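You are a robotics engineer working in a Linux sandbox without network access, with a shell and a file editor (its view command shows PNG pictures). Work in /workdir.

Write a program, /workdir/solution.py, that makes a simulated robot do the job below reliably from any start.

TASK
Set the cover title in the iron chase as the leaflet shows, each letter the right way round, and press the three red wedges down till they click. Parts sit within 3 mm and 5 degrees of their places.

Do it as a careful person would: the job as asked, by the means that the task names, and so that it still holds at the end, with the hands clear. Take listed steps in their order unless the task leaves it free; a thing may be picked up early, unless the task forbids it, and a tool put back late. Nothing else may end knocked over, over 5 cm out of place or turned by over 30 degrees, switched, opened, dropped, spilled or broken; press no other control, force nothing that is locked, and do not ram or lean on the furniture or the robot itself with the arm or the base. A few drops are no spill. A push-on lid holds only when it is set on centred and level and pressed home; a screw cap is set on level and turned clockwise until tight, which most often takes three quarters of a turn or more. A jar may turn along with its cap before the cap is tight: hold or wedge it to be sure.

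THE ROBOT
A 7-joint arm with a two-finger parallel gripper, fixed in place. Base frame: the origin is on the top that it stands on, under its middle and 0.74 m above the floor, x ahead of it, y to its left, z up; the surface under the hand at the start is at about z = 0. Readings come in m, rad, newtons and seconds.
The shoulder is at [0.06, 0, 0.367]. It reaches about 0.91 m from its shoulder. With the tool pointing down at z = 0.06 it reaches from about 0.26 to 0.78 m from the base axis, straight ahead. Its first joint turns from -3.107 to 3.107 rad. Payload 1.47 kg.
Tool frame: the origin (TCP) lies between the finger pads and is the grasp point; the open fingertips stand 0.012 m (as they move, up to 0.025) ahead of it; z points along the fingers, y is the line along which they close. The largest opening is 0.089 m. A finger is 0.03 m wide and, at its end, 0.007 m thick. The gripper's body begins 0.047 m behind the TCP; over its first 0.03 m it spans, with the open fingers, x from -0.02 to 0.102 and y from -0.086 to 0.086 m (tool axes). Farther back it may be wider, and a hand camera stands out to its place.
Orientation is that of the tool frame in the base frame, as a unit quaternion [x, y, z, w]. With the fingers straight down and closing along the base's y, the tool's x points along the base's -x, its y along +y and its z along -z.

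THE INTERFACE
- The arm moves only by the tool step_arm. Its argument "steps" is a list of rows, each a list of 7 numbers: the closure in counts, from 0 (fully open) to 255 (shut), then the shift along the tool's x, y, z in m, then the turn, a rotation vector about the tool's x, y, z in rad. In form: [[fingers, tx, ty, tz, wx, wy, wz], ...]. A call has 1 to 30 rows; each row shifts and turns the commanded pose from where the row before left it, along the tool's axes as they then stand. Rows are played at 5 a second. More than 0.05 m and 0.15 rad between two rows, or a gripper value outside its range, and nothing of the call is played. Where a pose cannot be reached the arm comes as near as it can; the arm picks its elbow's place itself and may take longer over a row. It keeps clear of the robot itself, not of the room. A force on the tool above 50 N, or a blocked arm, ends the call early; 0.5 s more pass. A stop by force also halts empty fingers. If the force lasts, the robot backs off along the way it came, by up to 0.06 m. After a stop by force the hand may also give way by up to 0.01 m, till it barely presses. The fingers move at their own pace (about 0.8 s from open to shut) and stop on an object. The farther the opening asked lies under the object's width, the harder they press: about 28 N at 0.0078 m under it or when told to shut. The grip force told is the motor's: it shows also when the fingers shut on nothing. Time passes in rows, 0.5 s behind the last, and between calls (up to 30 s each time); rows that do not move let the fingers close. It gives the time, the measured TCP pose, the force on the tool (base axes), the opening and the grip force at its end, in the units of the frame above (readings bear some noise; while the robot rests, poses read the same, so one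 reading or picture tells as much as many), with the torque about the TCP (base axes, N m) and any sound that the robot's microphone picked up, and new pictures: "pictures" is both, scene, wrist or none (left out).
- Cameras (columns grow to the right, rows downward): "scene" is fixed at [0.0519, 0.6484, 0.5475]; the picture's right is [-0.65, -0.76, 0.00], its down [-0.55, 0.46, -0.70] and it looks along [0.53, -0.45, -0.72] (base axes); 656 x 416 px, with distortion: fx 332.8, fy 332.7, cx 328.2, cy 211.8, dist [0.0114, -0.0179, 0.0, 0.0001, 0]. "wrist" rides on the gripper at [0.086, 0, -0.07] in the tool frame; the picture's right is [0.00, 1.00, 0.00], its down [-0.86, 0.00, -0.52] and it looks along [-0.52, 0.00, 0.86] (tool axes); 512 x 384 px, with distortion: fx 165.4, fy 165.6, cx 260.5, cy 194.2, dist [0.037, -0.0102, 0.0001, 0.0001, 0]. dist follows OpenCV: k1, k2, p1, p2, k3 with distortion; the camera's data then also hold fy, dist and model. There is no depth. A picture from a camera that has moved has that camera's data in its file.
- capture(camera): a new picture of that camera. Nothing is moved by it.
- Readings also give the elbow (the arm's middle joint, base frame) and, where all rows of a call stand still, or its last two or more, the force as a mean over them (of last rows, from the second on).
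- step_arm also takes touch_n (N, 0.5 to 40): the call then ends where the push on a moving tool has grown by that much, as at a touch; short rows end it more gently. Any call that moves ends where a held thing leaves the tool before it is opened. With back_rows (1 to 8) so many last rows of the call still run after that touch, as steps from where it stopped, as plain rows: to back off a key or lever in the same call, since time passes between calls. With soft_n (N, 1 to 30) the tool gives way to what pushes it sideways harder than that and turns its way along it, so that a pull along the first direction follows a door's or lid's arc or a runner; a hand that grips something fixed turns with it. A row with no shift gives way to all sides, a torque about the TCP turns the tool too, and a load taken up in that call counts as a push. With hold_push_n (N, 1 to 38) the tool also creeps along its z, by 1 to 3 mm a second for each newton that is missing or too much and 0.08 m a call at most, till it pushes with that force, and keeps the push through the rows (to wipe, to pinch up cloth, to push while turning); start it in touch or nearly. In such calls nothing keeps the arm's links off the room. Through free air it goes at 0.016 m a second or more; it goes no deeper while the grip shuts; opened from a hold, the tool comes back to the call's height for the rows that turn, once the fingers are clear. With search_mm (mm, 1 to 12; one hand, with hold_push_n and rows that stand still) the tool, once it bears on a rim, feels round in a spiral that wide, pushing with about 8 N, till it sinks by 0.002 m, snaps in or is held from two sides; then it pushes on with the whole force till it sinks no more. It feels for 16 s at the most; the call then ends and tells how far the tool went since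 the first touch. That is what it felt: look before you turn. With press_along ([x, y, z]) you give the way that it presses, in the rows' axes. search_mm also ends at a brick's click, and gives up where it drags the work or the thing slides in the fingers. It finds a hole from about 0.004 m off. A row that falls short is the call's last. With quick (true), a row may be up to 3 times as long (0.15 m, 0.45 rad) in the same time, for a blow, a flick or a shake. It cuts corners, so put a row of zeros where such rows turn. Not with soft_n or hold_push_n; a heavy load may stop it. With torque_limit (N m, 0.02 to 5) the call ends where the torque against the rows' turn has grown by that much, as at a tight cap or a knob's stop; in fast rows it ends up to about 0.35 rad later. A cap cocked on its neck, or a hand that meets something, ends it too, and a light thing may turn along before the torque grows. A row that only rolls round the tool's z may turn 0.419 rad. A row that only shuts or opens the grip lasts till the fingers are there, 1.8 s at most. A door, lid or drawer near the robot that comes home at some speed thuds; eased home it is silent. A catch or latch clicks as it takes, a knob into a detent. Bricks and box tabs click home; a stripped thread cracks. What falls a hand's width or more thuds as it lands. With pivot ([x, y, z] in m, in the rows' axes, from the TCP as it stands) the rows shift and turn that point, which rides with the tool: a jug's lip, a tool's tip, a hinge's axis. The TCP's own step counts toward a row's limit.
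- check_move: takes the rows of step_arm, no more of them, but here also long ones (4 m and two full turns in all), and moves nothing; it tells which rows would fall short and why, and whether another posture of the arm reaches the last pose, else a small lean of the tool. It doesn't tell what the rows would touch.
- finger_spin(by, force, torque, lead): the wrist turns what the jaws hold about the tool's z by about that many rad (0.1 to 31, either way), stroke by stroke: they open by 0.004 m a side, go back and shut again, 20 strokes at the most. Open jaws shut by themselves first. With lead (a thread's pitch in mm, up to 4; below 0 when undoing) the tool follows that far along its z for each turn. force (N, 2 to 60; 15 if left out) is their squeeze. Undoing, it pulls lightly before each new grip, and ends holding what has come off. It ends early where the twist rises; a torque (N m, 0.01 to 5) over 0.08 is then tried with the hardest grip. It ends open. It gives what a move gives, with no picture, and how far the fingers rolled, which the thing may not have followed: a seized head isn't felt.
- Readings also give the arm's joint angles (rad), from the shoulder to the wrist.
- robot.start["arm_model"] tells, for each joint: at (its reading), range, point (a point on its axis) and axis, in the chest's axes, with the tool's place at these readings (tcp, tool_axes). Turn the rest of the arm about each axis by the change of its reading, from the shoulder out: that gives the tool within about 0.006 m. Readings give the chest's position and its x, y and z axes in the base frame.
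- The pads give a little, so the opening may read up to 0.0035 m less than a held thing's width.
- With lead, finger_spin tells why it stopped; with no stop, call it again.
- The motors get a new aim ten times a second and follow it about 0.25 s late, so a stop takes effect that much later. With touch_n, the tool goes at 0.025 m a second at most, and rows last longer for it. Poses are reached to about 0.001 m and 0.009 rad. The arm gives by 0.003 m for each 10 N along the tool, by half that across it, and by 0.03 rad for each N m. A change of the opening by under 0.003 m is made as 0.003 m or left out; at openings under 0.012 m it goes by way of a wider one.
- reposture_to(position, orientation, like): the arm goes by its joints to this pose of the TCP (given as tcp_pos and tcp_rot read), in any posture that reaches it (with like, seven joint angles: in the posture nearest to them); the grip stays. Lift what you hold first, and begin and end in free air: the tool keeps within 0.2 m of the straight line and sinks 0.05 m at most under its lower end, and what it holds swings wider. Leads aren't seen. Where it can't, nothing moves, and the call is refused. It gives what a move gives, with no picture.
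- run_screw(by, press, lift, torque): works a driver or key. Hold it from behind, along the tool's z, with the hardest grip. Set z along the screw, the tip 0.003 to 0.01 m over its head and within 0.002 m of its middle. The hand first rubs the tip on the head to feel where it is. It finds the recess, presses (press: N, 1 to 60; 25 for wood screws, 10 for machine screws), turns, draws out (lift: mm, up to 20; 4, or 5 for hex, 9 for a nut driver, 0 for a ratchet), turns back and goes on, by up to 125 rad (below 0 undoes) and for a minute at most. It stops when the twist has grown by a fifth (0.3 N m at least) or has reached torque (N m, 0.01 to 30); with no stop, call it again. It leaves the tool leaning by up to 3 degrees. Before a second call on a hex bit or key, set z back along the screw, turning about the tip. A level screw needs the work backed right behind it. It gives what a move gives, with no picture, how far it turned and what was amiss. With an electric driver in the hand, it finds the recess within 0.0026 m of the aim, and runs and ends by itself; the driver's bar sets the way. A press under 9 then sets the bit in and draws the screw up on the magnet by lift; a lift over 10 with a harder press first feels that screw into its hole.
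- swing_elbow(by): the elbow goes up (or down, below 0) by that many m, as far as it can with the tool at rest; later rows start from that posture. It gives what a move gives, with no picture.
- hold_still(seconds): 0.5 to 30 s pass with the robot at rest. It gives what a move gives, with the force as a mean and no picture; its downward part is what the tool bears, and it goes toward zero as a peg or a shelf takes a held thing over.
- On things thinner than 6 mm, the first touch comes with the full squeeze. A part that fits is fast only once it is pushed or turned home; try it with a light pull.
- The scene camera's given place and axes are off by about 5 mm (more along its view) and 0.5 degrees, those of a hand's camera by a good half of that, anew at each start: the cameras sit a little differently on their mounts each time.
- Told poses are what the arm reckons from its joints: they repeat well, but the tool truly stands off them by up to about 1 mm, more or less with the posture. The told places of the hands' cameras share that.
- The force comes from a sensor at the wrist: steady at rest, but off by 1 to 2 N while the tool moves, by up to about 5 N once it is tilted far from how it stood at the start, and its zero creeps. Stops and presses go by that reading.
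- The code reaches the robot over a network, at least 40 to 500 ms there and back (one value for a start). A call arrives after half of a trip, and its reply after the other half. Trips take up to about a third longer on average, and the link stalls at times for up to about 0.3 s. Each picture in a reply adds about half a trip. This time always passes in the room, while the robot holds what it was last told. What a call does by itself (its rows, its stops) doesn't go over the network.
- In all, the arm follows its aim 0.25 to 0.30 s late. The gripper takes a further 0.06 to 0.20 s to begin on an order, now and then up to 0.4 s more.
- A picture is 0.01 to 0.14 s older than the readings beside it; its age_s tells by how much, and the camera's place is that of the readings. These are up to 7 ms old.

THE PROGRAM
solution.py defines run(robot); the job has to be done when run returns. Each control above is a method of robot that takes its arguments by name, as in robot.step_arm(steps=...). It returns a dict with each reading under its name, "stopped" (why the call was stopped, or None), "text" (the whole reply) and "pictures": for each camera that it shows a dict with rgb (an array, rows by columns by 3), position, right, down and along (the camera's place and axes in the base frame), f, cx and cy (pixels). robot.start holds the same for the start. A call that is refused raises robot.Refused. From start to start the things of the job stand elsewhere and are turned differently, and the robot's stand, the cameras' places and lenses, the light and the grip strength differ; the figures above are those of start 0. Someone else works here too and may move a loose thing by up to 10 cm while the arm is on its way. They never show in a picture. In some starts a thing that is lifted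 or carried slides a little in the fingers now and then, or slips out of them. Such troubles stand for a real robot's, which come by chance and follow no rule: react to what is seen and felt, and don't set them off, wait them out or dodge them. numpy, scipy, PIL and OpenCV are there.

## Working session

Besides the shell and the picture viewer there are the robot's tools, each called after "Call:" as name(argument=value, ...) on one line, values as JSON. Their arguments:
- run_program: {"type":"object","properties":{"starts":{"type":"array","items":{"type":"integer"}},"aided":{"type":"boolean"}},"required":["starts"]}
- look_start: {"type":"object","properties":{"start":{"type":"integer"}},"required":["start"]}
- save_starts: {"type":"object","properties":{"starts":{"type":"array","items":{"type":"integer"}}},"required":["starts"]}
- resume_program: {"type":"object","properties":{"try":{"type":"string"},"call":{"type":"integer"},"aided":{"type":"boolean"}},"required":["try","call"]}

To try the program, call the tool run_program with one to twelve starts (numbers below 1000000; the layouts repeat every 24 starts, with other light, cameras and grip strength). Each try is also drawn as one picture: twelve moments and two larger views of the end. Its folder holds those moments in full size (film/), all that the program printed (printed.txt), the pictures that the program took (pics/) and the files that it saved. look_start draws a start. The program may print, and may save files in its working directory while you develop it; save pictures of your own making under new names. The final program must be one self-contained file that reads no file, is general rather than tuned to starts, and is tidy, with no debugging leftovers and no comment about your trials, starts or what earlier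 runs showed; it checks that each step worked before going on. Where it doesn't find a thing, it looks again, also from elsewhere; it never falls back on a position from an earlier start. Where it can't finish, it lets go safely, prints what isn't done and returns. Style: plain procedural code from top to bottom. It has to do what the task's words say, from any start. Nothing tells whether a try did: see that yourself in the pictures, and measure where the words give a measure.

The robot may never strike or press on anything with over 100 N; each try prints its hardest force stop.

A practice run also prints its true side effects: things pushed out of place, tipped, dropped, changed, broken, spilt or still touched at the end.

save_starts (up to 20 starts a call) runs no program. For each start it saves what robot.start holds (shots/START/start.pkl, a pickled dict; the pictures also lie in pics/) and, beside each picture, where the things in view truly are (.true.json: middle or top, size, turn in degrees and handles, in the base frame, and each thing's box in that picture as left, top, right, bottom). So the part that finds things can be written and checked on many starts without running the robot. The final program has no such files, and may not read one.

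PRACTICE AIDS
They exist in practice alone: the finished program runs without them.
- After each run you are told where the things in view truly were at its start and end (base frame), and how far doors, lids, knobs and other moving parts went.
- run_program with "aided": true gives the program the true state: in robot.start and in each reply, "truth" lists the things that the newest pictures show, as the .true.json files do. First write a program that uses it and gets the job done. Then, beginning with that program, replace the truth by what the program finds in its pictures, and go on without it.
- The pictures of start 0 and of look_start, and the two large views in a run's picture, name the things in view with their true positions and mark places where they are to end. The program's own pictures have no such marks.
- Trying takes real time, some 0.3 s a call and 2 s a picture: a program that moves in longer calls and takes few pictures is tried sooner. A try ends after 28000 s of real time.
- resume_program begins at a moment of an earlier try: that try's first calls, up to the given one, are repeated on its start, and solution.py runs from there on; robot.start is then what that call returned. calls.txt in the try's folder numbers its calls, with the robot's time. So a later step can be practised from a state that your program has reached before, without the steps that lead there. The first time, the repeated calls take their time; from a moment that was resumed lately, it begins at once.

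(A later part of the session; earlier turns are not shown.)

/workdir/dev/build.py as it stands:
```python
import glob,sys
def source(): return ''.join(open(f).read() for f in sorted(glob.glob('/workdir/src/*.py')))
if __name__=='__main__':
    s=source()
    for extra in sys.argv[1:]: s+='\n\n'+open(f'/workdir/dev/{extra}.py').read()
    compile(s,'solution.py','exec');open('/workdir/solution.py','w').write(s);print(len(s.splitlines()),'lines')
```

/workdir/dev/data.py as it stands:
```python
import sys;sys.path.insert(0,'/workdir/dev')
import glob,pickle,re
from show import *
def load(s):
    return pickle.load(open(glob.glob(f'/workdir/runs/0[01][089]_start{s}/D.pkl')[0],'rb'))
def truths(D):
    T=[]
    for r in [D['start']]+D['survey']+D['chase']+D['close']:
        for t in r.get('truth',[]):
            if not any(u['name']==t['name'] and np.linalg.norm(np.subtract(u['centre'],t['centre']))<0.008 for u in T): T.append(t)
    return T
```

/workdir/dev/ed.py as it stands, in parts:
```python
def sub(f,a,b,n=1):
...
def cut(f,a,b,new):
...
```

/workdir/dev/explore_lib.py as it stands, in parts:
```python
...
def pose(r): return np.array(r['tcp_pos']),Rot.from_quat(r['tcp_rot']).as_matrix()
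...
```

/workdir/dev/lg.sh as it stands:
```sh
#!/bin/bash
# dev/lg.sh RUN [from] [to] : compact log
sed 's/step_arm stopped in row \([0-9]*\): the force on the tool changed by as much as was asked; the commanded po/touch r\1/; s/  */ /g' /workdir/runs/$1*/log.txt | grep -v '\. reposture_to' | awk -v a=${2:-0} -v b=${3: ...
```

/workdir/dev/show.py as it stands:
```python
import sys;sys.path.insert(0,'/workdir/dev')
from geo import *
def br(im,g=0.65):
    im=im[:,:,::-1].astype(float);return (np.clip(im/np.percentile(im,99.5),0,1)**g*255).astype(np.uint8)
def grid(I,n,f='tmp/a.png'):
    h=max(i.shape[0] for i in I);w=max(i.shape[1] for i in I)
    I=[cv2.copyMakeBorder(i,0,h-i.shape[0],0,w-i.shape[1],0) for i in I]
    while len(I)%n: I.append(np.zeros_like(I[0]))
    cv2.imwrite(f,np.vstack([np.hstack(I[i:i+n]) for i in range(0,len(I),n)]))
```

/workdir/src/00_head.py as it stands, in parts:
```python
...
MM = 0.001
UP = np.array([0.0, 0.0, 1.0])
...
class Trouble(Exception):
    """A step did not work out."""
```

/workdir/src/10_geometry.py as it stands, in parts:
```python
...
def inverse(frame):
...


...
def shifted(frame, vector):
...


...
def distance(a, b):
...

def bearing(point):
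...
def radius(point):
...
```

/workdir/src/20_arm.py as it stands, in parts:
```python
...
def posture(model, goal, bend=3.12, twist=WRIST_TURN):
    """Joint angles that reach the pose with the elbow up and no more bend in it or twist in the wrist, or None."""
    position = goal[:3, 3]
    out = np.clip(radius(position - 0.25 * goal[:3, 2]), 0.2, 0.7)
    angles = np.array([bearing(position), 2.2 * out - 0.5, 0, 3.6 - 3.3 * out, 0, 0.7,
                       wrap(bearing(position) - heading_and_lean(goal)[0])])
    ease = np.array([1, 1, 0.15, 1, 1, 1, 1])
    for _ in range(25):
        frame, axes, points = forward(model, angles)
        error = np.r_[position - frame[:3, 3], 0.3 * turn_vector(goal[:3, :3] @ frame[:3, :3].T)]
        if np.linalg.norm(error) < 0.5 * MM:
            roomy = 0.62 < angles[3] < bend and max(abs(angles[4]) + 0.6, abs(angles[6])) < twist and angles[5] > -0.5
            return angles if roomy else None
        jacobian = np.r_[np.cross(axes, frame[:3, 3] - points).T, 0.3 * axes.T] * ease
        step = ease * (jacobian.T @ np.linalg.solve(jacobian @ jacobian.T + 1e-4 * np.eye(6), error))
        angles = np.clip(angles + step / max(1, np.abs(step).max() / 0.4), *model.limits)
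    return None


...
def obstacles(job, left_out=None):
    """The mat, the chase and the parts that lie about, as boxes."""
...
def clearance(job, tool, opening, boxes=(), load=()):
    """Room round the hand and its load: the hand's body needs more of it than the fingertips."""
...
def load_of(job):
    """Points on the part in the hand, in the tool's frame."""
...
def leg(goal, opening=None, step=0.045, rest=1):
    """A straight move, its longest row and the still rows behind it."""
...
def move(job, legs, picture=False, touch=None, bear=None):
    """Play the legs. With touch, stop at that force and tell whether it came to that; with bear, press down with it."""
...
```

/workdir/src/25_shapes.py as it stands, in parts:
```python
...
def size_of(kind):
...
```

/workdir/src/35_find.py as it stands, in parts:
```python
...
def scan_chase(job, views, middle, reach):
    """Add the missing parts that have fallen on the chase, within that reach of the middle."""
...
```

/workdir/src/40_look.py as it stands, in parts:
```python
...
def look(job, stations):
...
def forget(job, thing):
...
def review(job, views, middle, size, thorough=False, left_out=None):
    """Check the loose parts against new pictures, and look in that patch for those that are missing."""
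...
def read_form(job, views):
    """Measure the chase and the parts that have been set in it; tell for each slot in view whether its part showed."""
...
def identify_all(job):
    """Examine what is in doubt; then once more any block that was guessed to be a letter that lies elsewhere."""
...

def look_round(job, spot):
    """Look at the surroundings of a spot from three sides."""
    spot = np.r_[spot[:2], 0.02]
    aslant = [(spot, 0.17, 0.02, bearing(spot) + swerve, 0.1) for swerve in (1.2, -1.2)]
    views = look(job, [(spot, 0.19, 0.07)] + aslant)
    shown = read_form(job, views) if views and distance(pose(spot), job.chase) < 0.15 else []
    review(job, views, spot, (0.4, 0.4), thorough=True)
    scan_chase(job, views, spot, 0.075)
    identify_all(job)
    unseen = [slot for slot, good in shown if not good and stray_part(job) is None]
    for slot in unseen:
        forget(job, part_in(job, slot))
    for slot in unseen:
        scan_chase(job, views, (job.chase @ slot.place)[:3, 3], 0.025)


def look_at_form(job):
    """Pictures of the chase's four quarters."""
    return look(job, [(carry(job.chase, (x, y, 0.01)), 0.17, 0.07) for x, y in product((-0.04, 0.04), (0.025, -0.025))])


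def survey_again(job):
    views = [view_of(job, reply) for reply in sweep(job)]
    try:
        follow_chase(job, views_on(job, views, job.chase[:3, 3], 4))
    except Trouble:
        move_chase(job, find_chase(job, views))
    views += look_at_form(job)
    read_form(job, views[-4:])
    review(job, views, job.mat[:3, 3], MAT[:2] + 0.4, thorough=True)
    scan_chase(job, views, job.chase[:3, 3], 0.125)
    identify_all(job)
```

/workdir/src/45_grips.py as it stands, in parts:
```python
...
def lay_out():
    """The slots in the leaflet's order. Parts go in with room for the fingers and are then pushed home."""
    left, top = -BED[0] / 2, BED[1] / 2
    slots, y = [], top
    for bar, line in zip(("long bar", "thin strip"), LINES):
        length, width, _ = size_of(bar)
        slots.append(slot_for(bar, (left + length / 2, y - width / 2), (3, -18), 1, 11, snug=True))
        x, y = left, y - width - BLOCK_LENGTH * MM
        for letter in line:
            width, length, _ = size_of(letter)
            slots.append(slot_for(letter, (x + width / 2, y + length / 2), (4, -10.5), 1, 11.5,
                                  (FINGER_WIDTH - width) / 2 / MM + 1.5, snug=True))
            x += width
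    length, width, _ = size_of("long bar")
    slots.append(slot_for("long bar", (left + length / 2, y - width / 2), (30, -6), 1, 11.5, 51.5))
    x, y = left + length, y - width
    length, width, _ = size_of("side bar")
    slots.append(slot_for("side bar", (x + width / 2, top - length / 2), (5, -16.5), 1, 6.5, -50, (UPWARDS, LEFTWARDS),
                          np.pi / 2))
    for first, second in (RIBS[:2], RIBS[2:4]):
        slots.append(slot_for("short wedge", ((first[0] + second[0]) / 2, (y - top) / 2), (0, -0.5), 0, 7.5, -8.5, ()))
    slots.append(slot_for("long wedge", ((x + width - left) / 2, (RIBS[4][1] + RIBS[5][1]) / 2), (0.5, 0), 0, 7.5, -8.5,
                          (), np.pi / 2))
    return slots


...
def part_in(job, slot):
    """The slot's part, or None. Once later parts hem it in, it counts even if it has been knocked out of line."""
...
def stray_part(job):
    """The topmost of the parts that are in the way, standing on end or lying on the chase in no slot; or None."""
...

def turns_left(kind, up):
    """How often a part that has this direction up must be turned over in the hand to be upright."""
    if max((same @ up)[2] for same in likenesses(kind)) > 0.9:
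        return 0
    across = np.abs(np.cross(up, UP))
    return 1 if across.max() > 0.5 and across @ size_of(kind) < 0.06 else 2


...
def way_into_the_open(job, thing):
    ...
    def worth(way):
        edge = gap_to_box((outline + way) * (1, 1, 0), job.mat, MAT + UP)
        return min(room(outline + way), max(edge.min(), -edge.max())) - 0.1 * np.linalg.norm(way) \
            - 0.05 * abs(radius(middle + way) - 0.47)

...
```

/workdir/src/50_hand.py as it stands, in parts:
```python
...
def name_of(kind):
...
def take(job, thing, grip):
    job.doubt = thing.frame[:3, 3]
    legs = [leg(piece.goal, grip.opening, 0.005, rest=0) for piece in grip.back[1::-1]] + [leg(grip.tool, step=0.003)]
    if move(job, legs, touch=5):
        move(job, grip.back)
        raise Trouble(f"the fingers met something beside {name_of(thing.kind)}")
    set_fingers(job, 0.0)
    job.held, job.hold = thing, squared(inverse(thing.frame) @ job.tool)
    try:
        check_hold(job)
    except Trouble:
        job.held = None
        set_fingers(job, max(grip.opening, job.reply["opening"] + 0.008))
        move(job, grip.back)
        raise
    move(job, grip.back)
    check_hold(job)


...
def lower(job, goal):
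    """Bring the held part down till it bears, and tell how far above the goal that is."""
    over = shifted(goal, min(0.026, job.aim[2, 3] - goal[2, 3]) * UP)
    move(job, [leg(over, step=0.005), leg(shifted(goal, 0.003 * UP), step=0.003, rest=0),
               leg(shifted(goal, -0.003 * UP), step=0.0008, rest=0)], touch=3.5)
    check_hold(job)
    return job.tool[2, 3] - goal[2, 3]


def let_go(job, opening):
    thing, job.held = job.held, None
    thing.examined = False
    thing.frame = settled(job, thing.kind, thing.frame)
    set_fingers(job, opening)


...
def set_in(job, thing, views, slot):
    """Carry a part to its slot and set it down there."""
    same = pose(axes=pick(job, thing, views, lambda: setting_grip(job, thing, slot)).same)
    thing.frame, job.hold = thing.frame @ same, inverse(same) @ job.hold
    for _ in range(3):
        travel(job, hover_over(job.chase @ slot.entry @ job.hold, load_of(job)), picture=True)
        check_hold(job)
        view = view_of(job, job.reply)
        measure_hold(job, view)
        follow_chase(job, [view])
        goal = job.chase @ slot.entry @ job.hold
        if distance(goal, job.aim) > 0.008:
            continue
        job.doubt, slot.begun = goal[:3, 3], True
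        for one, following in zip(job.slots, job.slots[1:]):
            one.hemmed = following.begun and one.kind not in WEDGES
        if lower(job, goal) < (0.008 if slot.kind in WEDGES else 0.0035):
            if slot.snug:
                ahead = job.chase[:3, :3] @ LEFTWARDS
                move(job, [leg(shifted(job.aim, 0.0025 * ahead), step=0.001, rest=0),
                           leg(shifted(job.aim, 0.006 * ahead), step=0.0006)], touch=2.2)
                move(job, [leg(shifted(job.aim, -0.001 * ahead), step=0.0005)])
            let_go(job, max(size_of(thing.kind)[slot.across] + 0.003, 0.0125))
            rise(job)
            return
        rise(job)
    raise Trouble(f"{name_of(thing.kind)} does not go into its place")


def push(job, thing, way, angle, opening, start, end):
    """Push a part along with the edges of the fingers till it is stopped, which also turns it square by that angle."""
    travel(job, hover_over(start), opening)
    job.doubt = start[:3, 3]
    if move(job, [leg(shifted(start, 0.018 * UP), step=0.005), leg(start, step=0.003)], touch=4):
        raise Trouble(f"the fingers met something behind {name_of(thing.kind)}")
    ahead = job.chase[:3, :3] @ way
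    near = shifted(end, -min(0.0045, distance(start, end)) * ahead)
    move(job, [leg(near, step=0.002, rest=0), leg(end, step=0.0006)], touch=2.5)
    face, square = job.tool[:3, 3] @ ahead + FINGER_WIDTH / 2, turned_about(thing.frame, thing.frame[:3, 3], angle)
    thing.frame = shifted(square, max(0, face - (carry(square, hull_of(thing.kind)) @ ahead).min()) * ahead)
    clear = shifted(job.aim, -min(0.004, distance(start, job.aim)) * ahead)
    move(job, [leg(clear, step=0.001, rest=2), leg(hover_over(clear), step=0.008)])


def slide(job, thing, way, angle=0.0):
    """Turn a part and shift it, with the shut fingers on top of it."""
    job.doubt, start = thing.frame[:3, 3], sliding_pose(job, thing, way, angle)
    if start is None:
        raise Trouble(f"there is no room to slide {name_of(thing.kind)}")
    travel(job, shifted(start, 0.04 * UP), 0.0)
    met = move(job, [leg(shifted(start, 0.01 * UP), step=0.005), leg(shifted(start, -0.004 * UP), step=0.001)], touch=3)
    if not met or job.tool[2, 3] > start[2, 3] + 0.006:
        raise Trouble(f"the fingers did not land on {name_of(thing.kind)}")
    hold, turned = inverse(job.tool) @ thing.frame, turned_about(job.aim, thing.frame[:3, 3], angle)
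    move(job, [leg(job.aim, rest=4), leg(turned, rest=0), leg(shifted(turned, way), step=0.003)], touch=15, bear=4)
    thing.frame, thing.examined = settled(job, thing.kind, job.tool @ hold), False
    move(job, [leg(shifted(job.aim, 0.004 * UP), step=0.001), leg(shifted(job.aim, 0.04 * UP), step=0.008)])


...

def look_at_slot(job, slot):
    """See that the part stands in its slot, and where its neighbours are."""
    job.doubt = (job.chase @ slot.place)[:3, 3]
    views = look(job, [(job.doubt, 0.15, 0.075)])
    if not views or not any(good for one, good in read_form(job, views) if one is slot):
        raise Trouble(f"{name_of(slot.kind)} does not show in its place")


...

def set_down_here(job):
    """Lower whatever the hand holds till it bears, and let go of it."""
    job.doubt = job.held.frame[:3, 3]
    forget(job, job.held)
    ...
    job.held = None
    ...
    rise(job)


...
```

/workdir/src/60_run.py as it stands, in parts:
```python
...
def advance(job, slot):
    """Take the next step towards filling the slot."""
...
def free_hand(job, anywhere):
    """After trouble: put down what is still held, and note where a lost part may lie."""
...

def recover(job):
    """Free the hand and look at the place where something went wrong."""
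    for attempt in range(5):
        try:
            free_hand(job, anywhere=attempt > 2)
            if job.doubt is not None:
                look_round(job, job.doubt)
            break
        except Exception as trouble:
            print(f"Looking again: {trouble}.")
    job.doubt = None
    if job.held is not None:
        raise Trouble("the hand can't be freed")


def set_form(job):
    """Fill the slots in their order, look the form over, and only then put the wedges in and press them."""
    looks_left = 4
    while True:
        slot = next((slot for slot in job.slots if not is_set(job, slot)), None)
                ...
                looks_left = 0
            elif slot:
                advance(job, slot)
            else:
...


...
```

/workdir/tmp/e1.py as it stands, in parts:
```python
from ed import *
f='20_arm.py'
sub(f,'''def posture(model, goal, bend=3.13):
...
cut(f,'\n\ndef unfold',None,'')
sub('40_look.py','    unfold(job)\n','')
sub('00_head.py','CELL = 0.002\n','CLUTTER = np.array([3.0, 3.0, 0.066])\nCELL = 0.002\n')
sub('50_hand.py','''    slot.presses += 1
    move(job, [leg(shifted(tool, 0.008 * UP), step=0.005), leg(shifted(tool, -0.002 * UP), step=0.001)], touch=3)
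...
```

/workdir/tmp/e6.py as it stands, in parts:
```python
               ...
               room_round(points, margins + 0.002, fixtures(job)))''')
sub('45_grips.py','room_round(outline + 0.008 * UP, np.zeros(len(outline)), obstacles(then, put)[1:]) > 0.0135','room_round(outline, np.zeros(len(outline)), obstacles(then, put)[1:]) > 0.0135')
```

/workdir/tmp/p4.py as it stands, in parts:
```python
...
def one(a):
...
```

```bash
cd /workdir && cp -r src tmp/src_ctx11a && cat tmp/c2.py; cat tmp/p4.py; cat tmp/p5.py; cat dev/env.py
```

```text
import pickle,glob,numpy as np
ok=[];bad=[]
for f in sorted(glob.glob('runs/0[2-5]*/dbg.pkl')):
    try: D=pickle.load(open(f,'rb'))
    except Exception: continue
    for n,k,r in D['calls']:
        (bad if "robot's body" in r['text'] or 'itself' in r['text'] else ok).append(r['joint angles'])
ok=np.array(ok);bad=np.unique(np.round(bad,2),axis=0);print(len(ok));print(bad)
for a in np.arange(0,2.2,.2):
    m=(abs(ok[:,4])>=a)&(abs(ok[:,4])<a+.2)
    if m.any(): print('%.1f'%a,m.sum(),np.round(np.sort(ok[m,3])[-5:],2))
"""whole chains: mode real = parts as they lie; mode drop = random poses"""
import sys;sys.path.insert(0,'dev')
from env import *
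from multiprocessing import Pool
S=pickle.load(open('tmp/scan_old.pkl','rb'))
import signal
LIM=40
def _h(*a): raise TimeoutError
signal.signal(signal.SIGALRM,_h)
def chain(job,thing,slot,rng):
    res=''
    for k in range(6):
        if setting_grip(job,thing,slot): return res+'.'
        g=staging_grip(job,thing,slot)
        if not g: return res+'X'
        f=g.put.tool@inverse(g.put.hold);thing.frame=pose(f[:3,3]+rng.normal(0,1,3)*(.001,.001,0),turn((0,0,rng.normal(0,.02)))@f[:3,:3])
        res+=str(turns_left(thing.kind,up_of(thing.kind,f[:3,:3])))
    return res+'LOOP'
def one(a):
    s,mode=a
    D=load(s);job=begin(Record(start=D['start']));job.mat,job.leaflet,job.tint,job.chase,job.things=S[s]
    out=[];t0=time.time();rng=np.random.default_rng(s);n=0
    for i,slot in enumerate(job.slots):
        thing=loose_part(job,slot);f0=thing.frame
        if thing is None: continue
        if mode=='drop' and rng.random()<0.5:
            for _ in range(200):
                axes=turn((0,0,rng.uniform(0,7)))@([np.eye(3)]+ways_to_lie(thing.kind)[:1 if thing.kind in BARS else None])[rng.integers(2 if thing.kind in BARS else 1+len(ways_to_lie(thing.kind)))]
                u=rng.uniform(0,.8);p=f0[:3,3]*(1-u)+job.chase[:3,3]*u+rng.normal(0,.02,3)
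                thing.frame=pose((*p[:2],ground(job,p)+height_of(thing.kind,axes)+1e-4),axes)
                pts=carry(thing.frame,lattice(-size_of(thing.kind)/2,size_of(thing.kind)/2,.004))
                if room_round(pts,np.zeros(len(pts)),obstacles(job,thing)+fixtures(job))>-0.003 and room_round(pts,np.zeros(len(pts)),obstacles(job,thing)[1:])>0 and not within(job.chase,CHASE,p): break
            else: thing.frame=f0
            f0=thing.frame;n+=1
        elif mode=='drop': thing.frame=job.chase@slot.place;continue
        tt=time.time();signal.alarm(LIM)
        try: res=chain(job,thing,slot,rng)
        except TimeoutError: res='TIME'
        signal.alarm(0)
        if res[-1]!='.' or len(res)>4: out.append(f'\n   {slot.kind}: {res} at {np.round(f0[:3,3]*1e3)} up {np.round(f0[2,:3],1)} {time.time()-tt:.0f}s')
        if res[-1]!='.': pickle.dump((s,i,f0,[(t.kind,t.frame) for t in job.things if t is not thing]),open(f'tmp/fail_{mode}_{s}_{i}.pkl','wb'))
        thing.frame=job.chase@slot.place
    return f'layout {s-24} n {n} {time.time()-t0:.0f}s '+''.join(out)
if __name__=='__main__':
    with Pool(2) as p:
        for m in p.imap(one,[(s,sys.argv[1]) for s in [int(a) for a in sys.argv[2:]] or range(24,48)]): print(m,flush=True)
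"""parts near the plate, shaken: which grip, or slide?"""
import sys;sys.path.insert(0,'dev')
from env import *
from multiprocessing import Pool
from collections import Counter
S=pickle.load(open('tmp/scan_old.pkl','rb'))
def one(s):
    D=load(s);job=begin(Record(start=D['start']));job.mat,job.leaflet,job.tint,job.chase,job.things=S[s]
    rng=np.random.default_rng(s);out=[]
    for slot in job.slots:
        thing=loose_part(job,slot);f0=thing.frame
        pts=carry(f0,hull_of(thing.kind))
        if gap_to_box(pts*(1,1,0)+(0,0,.083),pose(STAND[0][0]),STAND[0][1]).min()<0.075:
            c=Counter();t0=time.time()
            for k in range(8):
                thing.frame=turned_about(shifted(f0,rng.normal(0,.0025,3)*(1,1,0)),f0[:3,3],rng.normal(0,.03))
                if setting_grip(job,thing,slot): c['direct']+=1;continue
                g=staging_grip(job,thing,slot)
                if g: c['roll' if abs(g.hold[:3,1]).max()<0.99 else 'stage']+=1;continue
                try:
                    w=way_into_the_open(job,thing);thing.frame=settled(job,thing.kind,shifted(thing.frame,w))
                    g=setting_grip(job,thing,slot) or staging_grip(job,thing,slot)
                    c['slide%d%s'%(np.linalg.norm(w)*1e3+.5,'' if g else 'X')]+=1
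                except Trouble: c['STUCK']+=1
            out.append(f'\n  {thing.kind} {np.round(f0[:3,3]*1e3)} {dict(c)} {time.time()-t0:.0f}s')
        thing.frame=job.chase@slot.place
    return f'layout {s-24}'+''.join(out) if out else ''
if __name__=='__main__':
    with Pool(2) as p:
        for m in p.imap(one,range(24,48)):
            if m: print(m,flush=True)
import sys;sys.path.insert(0,'/workdir/dev')
import data,build,glob,pickle,time
from show import br,grid
from data import load,truths
for _f in sorted(glob.glob('/workdir/src/*.py')): exec(compile(open(_f).read(),_f,'exec'))
np.set_printoptions(precision=2,suppress=True,linewidth=160)
def V(job,r):
    job.reply=r;job.tool=tool_pose(r);return view_of(job,r)
def tframe(t): return flat(*t['centre'],np.radians(t['yaw']))
def draw(view,items,scale=2,crop=None):
    im=cv2.resize(br(view.rgb),None,fx=scale,fy=scale,interpolation=cv2.INTER_CUBIC)
    for form,frame,*rest in items:
        P,pl,n,sh=trace(view,form,frame)
        for p in pl[sh>0.05]:
            q=(p+0.5+0.5j)*scale-0.5-0.5j
            if 0<=q.real<im.shape[1] and 0<=q.imag<im.shape[0]: cv2.circle(im,(int(q.real*8),int(q.imag*8)),6,(255,0,255),-1,cv2.LINE_AA,3)
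        if rest:
            q=pixels(view,frame[:3,3])*scale
            if abs(q)<5000: cv2.putText(im,rest[0],(int(q.real)+15,int(q.imag)-15),0,0.55,(255,0,0),2)
    if crop is not None:
        c,h=crop;q=pixels(view,np.array(c))*scale
        return cv2.getRectSubPix(im,(h,h),(float(q.real),float(q.imag)))
    return im[:int(310*scale)]
MO=pickle.load(open('/workdir/tmp/mounts.pkl','rb'))
def setup(s,calibrated=True):
    D=load(s);job=Record(mount=MO[s][0].copy() if calibrated else np.eye(4),chase=None,things=[])
    scene=view_of(job,D['start'],'scene');job.mat=D['mat'];job.leaflet=job.mat@pose((0,0.18,0))
    sv=[view_of(job,r) for r in D['survey']]
    return D,job,scene,sv
def tint(job,views):
    P=carry(job.mat,np.array(list(product(np.linspace(-.42,.42,40),np.linspace(-.14,.14,14),[MAT[2]]))))
    return np.median(np.concatenate([sample(v.chroma,pixels(v,P))[sample(v.free,pixels(v,P))>0.9] for v in views]),0)
_view_of=view_of
def view_of(job,reply,camera='wrist'):
    v=_view_of(job,reply,camera);p=reply['pictures'][camera];h,w=p['rgb'].shape[:2]
    v.rgb=cv2.remap(p['rgb'],*cv2.initUndistortRectifyMap(v.lens,np.array(p['dist']),None,v.lens,(w,h),cv2.CV_32FC1),cv2.INTER_CUBIC).astype(np.float32);return v
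```

```bash
cd /workdir && export OMP_NUM_THREADS=1 OPENBLAS_NUM_THREADS=1 && sed -i "s/        (bad if/        if 'joint angles' in r: (bad if/" tmp/c2.py && python tmp/c2.py
```

```text
50670
[[ 0.05  0.04 -0.05  3.05  1.44  0.53  0.1 ]
 [ 0.08  0.05 -0.08  3.05  1.44  0.53  0.1 ]
 [ 1.12  0.98  0.01  2.47  0.03 -1.36  0.  ]
 [ 1.46  0.97 -0.02  2.52  0.33 -1.36  0.15]]
0.0 47424 [3.13 3.14 3.14 3.14 3.14]
0.2 1000 [3.11 3.11 3.12 3.12 3.12]
0.4 751 [3.1 3.1 3.1 3.1 3.1]
0.6 555 [3.06 3.07 3.07 3.08 3.08]
0.8 298 [3.06 3.06 3.06 3.1  3.1 ]
1.0 234 [3.04 3.04 3.04 3.06 3.06]
1.2 156 [2.83 2.83 2.98 2.98 3.03]
1.4 117 [3.05 3.05 3.05 3.1  3.11]
1.6 68 [2.94 2.95 2.95 2.95 2.95]
1.8 44 [2.96 2.96 2.96 2.96 2.97]
2.0 16 [2.35 2.66 2.73 2.73 2.81]
```

```bash
cd /workdir && export OMP_NUM_THREADS=1 OPENBLAS_NUM_THREADS=1 && PYTHONPATH=dev python - <<'EOF'
from ed import *
# 5 posture
sub('20_arm.py','''            roomy = 0.62 < angles[3] < bend and max(abs(angles[4]) + 0.6, abs(angles[6])) < twist and angles[5] > -0.5
''','''            roomy = 0.62 < angles[3] < bend - 0.1 * abs(angles[4]) and angles[5] > -0.5 \\
                and max(abs(angles[4]) + 0.6, abs(angles[6])) < twist
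''')
# 1 entry
sub('45_grips.py','(30, -6), 1, 11.5, 51.5)','(31, -7), 1, 11.5, 51.5)')
sub('45_grips.py','''def turns_left(kind, up):''','''def entry_pose(job, slot, opening):
    """The tool's pose that sets the held part down by its slot, nudged to where the fingers have room to open."""
    goal, boxes, load = job.chase @ slot.entry @ job.hold, obstacles(job), load_of(job)
    nudges = [shift * MM * job.chase[:3, 0] for shift in (np.linspace(-3, 3, 13) if slot.pushes else [0])]

    def worth(nudge):
        room = clearance(job, shifted(goal, nudge + 0.004 * UP), opening, boxes, load)
        return min(room, 0.002) - 0.3 * np.linalg.norm(nudge)

    return shifted(goal, max(nudges, key=worth))


def turns_left(kind, up):''')
sub('50_hand.py','''    thing.frame, job.hold = thing.frame @ same, inverse(same) @ job.hold
    for _ in range(3):''','''    thing.frame, job.hold = thing.frame @ same, inverse(same) @ job.hold
    opening = max(size_of(thing.kind)[slot.across] + 0.003, 0.0125)
    for _ in range(3):''')
sub('50_hand.py','''        goal = job.chase @ slot.entry @ job.hold
        if distance''','''        goal = entry_pose(job, slot, opening)
        if distance''')
sub('50_hand.py','let_go(job, max(size_of(thing.kind)[slot.across] + 0.003, 0.0125))','let_go(job, opening)')
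# 2 look_at_slot / check_form
cut('50_hand.py','def look_at_slot','def set_down_here','''def require_shown(job, shown):
    for slot, good in shown:
        if not good:
            job.doubt = (job.chase @ slot.place)[:3, 3]
            raise Trouble(f"{name_of(slot.kind)} does not show in its place")


def look_at_slot(job, slot):
    """See that the part stands in its slot, and that its neighbours still stand in theirs."""
    job.doubt = (job.chase @ slot.place)[:3, 3]
    views = look(job, [(job.doubt, 0.15, 0.075)])
    shown = [(one, good) for one, good in (read_form(job, views) if views else [])
             if distance(one.place, slot.place) < 0.07]
    require_shown(job, [(slot, any(good for one, good in shown if one is slot))] + shown)


def check_form(job):
    """See that all the parts set so far still stand in their slots."""
    require_shown(job, read_form(job, look_at_form(job)))


''')
# 3 recover, loop breaker
cut('60_run.py','def recover','def set_form','''def recover(job):
    """Free the hand and look at the places where something went wrong."""
    first = job.doubt
    for attempt in range(5):
        try:
            free_hand(job, anywhere=attempt > 2)
            if job.doubt is not None:
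                look_round(job, job.doubt)
            if first is not None and np.linalg.norm((first - job.doubt)[:2]) > 0.08:
                look_round(job, first)
            break
        except Exception as trouble:
            print(f"Looking again: {trouble}.")
    job.doubt = None
    if job.held is not None:
        raise Trouble("the hand can't be freed")


''')
sub('60_run.py','''            elif slot:
                advance(job, slot)''','''            elif due.tries % 8 == 0:
                survey_again(job)
            elif slot:
                advance(job, slot)''')
cut('40_look.py','def look_round','def look_at_form','''def write_off(job, views, shown):
    """Forget the parts that no longer show in their slots, unless a stray part hides them; look for them near by."""
    identify_all(job)
    unseen = [slot for slot, good in shown if not good and stray_part(job) is None]
    for slot in unseen:
        forget(job, part_in(job, slot))
    for slot in unseen:
        scan_chase(job, views, (job.chase @ slot.place)[:3, 3], 0.025)


def look_round(job, spot):
    """Look at the surroundings of a spot from three sides."""
    spot = np.r_[spot[:2], 0.02]
    aslant = [(spot, 0.17, 0.02, bearing(spot) + swerve, 0.1) for swerve in (1.2, -1.2)]
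    views = look(job, [(spot, 0.19, 0.07)] + aslant)
    shown = read_form(job, views) if views and distance(pose(spot), job.chase) < 0.15 else []
    review(job, views, spot, (0.4, 0.4), thorough=True)
    scan_chase(job, views, spot, 0.075)
    write_off(job, views, shown)


''')
sub('40_look.py','''    read_form(job, views[-4:])
''','''    shown = read_form(job, views[-4:])
''')
sub('40_look.py','''    scan_chase(job, views, job.chase[:3, 3], 0.125)
    identify_all(job)''','''    scan_chase(job, views, job.chase[:3, 3], 0.125)
    write_off(job, views, shown)''')
# 6
sub('45_grips.py','- 0.05 * abs(radius(middle + way) - 0.47)','- 0.2 * abs(radius(middle + way) - 0.47)')
# 7
sub('50_hand.py','''    legs = [leg(piece.goal, grip.opening, 0.005, rest=0) for piece in grip.back[1::-1]] + [leg(grip.tool, step=0.003)]''','''    legs = [leg(piece.goal, grip.opening, 0.005, rest=0) for piece in grip.back[1::-1]] + [leg(grip.tool, step=0.002)]''')
sub('50_hand.py','leg(shifted(goal, 0.003 * UP), step=0.003, rest=0)','leg(shifted(goal, 0.003 * UP), step=0.002, rest=0)')
sub('50_hand.py','leg(start, step=0.003)], touch=4)','leg(start, step=0.002)], touch=4)')
sub('50_hand.py','''    met = move(job, [leg(shifted(start, 0.01 * UP), step=0.005), leg(shifted(start, -0.004 * UP), step=0.001)], touch=3)
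''','''    legs = [leg(shifted(start, 0.015 * UP), step=0.005), leg(shifted(start, -0.004 * UP), step=0.0007)]
    met = move(job, legs, touch=3)
''')
EOF
python dev/build.py dbg
(time python tmp/p4.py real) 2>&1 | tail -40; (time python tmp/p5.py) 2>&1 | tail -30
```

```text
2268 lines
layout 0 n 0 2s 
layout 1 n 0 7s 
layout 2 n 0 1s 
layout 3 n 0 7s 
layout 4 n 0 6s 
layout 5 n 0 9s 
layout 6 n 0 2s 
layout 7 n 0 2s 
layout 8 n 0 2s 
layout 9 n 0 8s 
layout 10 n 0 5s 
layout 11 n 0 2s 
layout 12 n 0 4s 
layout 13 n 0 7s 
layout 14 n 0 4s 
layout 15 n 0 4s 
layout 16 n 0 7s 
layout 17 n 0 12s 
layout 18 n 0 4s 
layout 19 n 0 6s 
layout 20 n 0 2s 
layout 21 n 0 1s 
layout 22 n 0 10s 
   long bar: X at [198. 117.  15.] up [0. 0. 1.] 2s
layout 23 n 0 15s 

real	1m9.222s
user	1m59.146s
sys	0m0.730s
layout 13
  side bar [233.  35.  15.] {'direct': 8} 0s
layout 14
  long wedge [227. -78.  16.] {'stage': 8} 3s
layout 15
  long bar [145. 249.   9.] {'stage': 8} 2s
  N [191. 291.  17.] {'direct': 8} 0s
  long wedge [ 215. -137.   16.] {'direct': 8} 0s
layout 16
  N [205. 116.  18.] {'stage': 8} 5s
  R [162. 138.  18.] {'stage': 8} 7s
  I [173.  46.  18.] {'stage': 8} 15s
  D [ 51. 301.  18.] {'direct': 8} 0s
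  * [193.   1.   7.] {'stage': 8} 13s
layout 17
  side bar [232. -79.  15.] {'direct': 7, 'stage': 1} 1s
  long wedge [ 128. -195.   16.] {'direct': 1, 'stage': 7} 3s
layout 18
  long wedge [  99. -191.   16.] {'direct': 7, 'stage': 1} 1s
layout 19
  long wedge [   5. -217.   16.] {'direct': 8} 1s
layout 21
  long wedge [  56. -220.   16.] {'direct': 8} 1s
layout 22
  long bar [198. 117.  15.] {'slide40': 1, 'slide60': 6, 'stage': 1} 29s
  long wedge [ 231. -118.   16.] {'direct': 8} 0s

real	1m6.109s
user	1m58.747s
sys	0m0.228s
```

```bash
cd /workdir && dev/lg.sh 050_start250 440 560 | cut -c1-170 | head -90; python - <<'EOF'
import pickle
D=pickle.load(open('runs/050_start250/dbg.pkl','rb'));print([k for k in D['snap'] if 440<k<600])
EOF
```

```text
 440 971.3 in hand [-0.3 0.2 -0.7] [ 0.1 0.7 -0.0]
 440 971.3 chase [0.3 0.3 0.0] [0.0 0.0 0.0] match 0.75
 441 971.3 ! touch r18 [1.1 0.5 0.0]
 441 975.6 lowered: off [ 0.1 -0.1 0.9] [-0.1 0.2 0.1] q [ 0.8 0.3 -0.0 2.8 -0.0 0.0 -0.8]
 442 975.6 ! touch r9s [ 1.4 -0.1 0.3]
 445 982.0 push [* [270.6 217.7 20.5] m0.66 r0.90]
 449 989.7 ! touch r14 [0.5 0.3 0.4]
 450 996.4 pushed to [ 1.0 0.7 -0.0] force [-0.3 0.5 0.4]
 452 999.7 chase [ 0.1 -0.4 -0.0] [-0.0 -0.0 0.0] match 0.67
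 452 999.7 form th[1.6 0.4 0.1] (14)
 452 999.7 -> miss [1.3 0.3 0.0] 0.2 deg things 23
 452 999.7 advance <long bar>
 452 999.7 inspect [long bar [196.8 -55.9 15.0] m0.77 r0.00]
 454 1003.8 refresh [-0.2 0.2 -0.2] [0.0 0.0 0.1]
 454 1003.8 stage [long bar [196.5 -56.1 14.9] m0.77 r0.00] <long bar>
 457 1011.9 refresh [ 0.0 -0.0 -0.0] [-0.0 -0.0 0.1]
 460 1023.8 took: opening 14.8 width 15.0 q [ 0.4 -0.2 0.0 3.0 -0.7 0.7 -0.5]
 460 1023.8 put_down
 462 1026.2 in hand [-0.3 0.0 -0.1] [-0.1 0.1 -0.1]
 463 1026.2 ! touch r27 [0.9 0.7 0.5]
 463 1032.2 lowered: off [-0.2 -0.1 0.2] [-0.0 0.1 -0.2] q [ 0.5 0.5 -0.0 2.4 -0.7 0.7 -0.4]
 466 1037.8 advance <long bar>
 466 1037.8 inspect [long bar [386.4 18.8 15.0] m0.77 r0.00]
 468 1041.8 refresh [ 0.2 0.2 -0.0] [-0.0 -0.0 -0.1]
 468 1041.8 set_in [long bar [386.2 19.0 15.0] m0.77 r0.00] <long bar>
 471 1045.5 refresh [ 0.1 -0.0 -0.0] [-0.0 0.0 0.0]
 474 1054.9 took: opening 14.8 width 15.0 q [-0.0 0.0 -0.1 2.8 -0.0 0.3 -1.5]
 476 1057.7 in hand [-0.1 0.1 0.7] [ 0.1 -0.7 -0.0]
 476 1057.7 chase [-0.9 0.2 0.0] [-0.0 0.0 -0.1] match 0.75
 477 1057.7 ! touch r27 [1.0 0.3 0.0]
 477 1063.8 lowered: off [-0.7 -0.3 -0.3] [-0.1 -0.1 -0.2] q [ 0.8 0.3 0.0 2.9 0.0 -0.1 -0.8]
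 479 1066.8 push [long bar [253.1 246.7 18.0] m0.77 r0.00]
 483 1072.5 ! touch r20 [ 1.1 -0.3 0.5]
 484 1080.3 pushed to [ 1.4 -6.2 -0.0] force [0.3 1.1 0.5]
 484 1080.3 push [long bar [253.0 274.6 18.0] m0.77 r0.00]
 488 1088.0 ! touch r13 [0.4 0.6 0.4]
 489 1094.4 pushed to [ 1.4 0.9 -0.0] force [-0.6 0.4 0.4]
 491 1096.9 chase [ 0.3 0.2 -0.0] [0.0 0.0 0.1] match 0.65
 491 1096.9 form *UNSEEN (9)
 491 1096.9 -> miss [ 0.4 0.5 -0.1] 0.1 deg things 23
 491 1096.9 advance <side bar>
 491 1096.9 inspect [side bar [ 471.4 -121.4 14.9] m0.76 r0.00]
 493 1101.0 refresh [-1.0 0.2 -0.0] [ 0.0 -0.0 0.2]
 493 1101.0 set_in [side bar [ 470.5 -120.9 14.8] m0.76 r0.00] <side bar>
 496 1105.1 refresh [ 0.1 -0.0 -0.1] [-0.0 -0.0 0.1]
 499 1113.9 took: opening 15.3 width 16.0 q [-0.3 0.2 -0.0 2.6 0.0 0.4 0.1]
 501 1117.0 in hand [ 0.1 -0.3 3.5] [-0.7 -1.8 0.5]
 501 1117.0 chase [ 0.4 -0.5 0.0] [-0.0 -0.0 -0.0] match 0.73
 502 1117.0 ! touch r16 [1.3 0.2 0.2]
 502 1121.1 lowered: off [-0.3 0.1 10.2] [ 0.3 -0.3 -0.3] q [ 0.9 0.2 -0.1 3.0 -0.2 -0.0 1.0]
 505 1124.5 in hand [-0.0 -0.4 0.7] [-0.7 -1.0 -0.4]
 505 1124.5 chase [ 0.2 -0.1 -0.0] [-0.0 -0.0 0.0] match 0.73
 506 1124.5 ! touch r17 [1.4 0.5 0.2]
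 506 1128.5 lowered: off [0.1 0.3 9.3] [ 0.4 0.2 -0.1] q [ 0.9 0.2 -0.2 3.0 -0.3 -0.1 1.1]
 509 1132.2 in hand [ 0.2 0.1 -0.1] [-0.0 -0.1 -0.1]
 509 1132.2 chase [-0.1 0.1 -0.0] [ 0.0 -0.0 -0.0] match 0.73
 510 1132.2 ! touch r17 [1.3 0.5 0.1]
 510 1136.3 lowered: off [0.0 0.1 8.5] [0.0 0.3 0.1] q [ 0.9 0.2 -0.2 3.0 -0.3 -0.1 1.1]
 511 1138.2 TROUBLE in set_in : the side bar does not go into its place
 511 1138.2 recover
 511 1138.2 free_hand
 512 1138.2 . hold_still [0.76, -0.01, 0.06, 3.01, -0.1, 0.1, 0.93]
 513 1141.0 set_down_here
 513 1141.0 forget [side bar [310.7 453.1 82.9] m0.76 r0.00]
 515 1147.6 ! touch r7s [1.3 0.6 0.5]
 517 1152.9 look_round
 523 1164.2 scan for ['side bar'] found [side bar [310.6 454.1 15.0] m0.78 r0.00]
 523 1164.2 advance <side bar>
 523 1164.2 inspect [side bar [310.6 454.1 15.0] m0.78 r0.00]
 525 1167.1 refresh [-0.4 0.0 -0.2] [-0.0 -0.0 -0.0]
 525 1167.1 set_in [side bar [310.2 454.0 14.9] m0.78 r0.00] <side bar>
 528 1171.3 refresh [ 0.1 0.1 -0.1] [-0.0 -0.0 0.0]
 531 1180.2 took: opening 15.3 width 16.0 q [ 1.1 0.4 0.0 2.2 -0.0 0.5 0.8]
 533 1182.8 in hand [-0.1 -0.5 3.4] [-0.9 -1.9 0.3]
 533 1182.8 chase [0.0 0.6 0.0] [-0.0 0.0 -0.1] match 0.72
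 534 1182.8 ! touch r16 [ 1.7 0.6 -0.1]
 534 1186.8 lowered: off [-0.7 0.2 10.8] [0.1 0.0 0.0] q [ 0.9 0.2 -0.1 3.0 -0.2 -0.0 1.0]
 537 1190.2 in hand [-0.0 -0.2 1.0] [-0.5 -1.4 -0.2]
 537 1190.2 chase [ 0.2 -0.2 -0.0] [ 0.0 -0.0 0.1] match 0.74
 538 1190.2 ! touch r17 [ 1.8 0.3 -0.2]
 538 1194.3 lowered: off [-0.9 -0.3 9.2] [-0.1 -0.1 -0.0] q [ 1.0 0.2 -0.3 3.0 -0.5 -0.1 1.3]
 541 1197.8 in hand [-0.2 0.1 -0.5] [-0.0 0.1 -0.2]
 541 1197.8 chase [-0.2 -0.2 -0.0] [ 0.0 -0.0 -0.0] match 0.73
 542 1197.8 ! touch r17 [1.1 0.5 0.7]
 542 1201.9 lowered: off [-0.2 -0.3 8.6] [-0.1 -0.2 0.2] q [ 1.1 0.2 -0.3 3.0 -0.6 -0.1 1.3]
 543 1203.7 TROUBLE in set_in : the side bar does not go into its place
 543 1203.7 recover
 543 1203.7 free_hand
 544 1203.7 . hold_still [0.8, -0.0, -0.02, 3.01, -0.29, 0.08, 1.07]
 545 1206.5 set_down_here
[452, 466, 491, 523, 555, 587]
```

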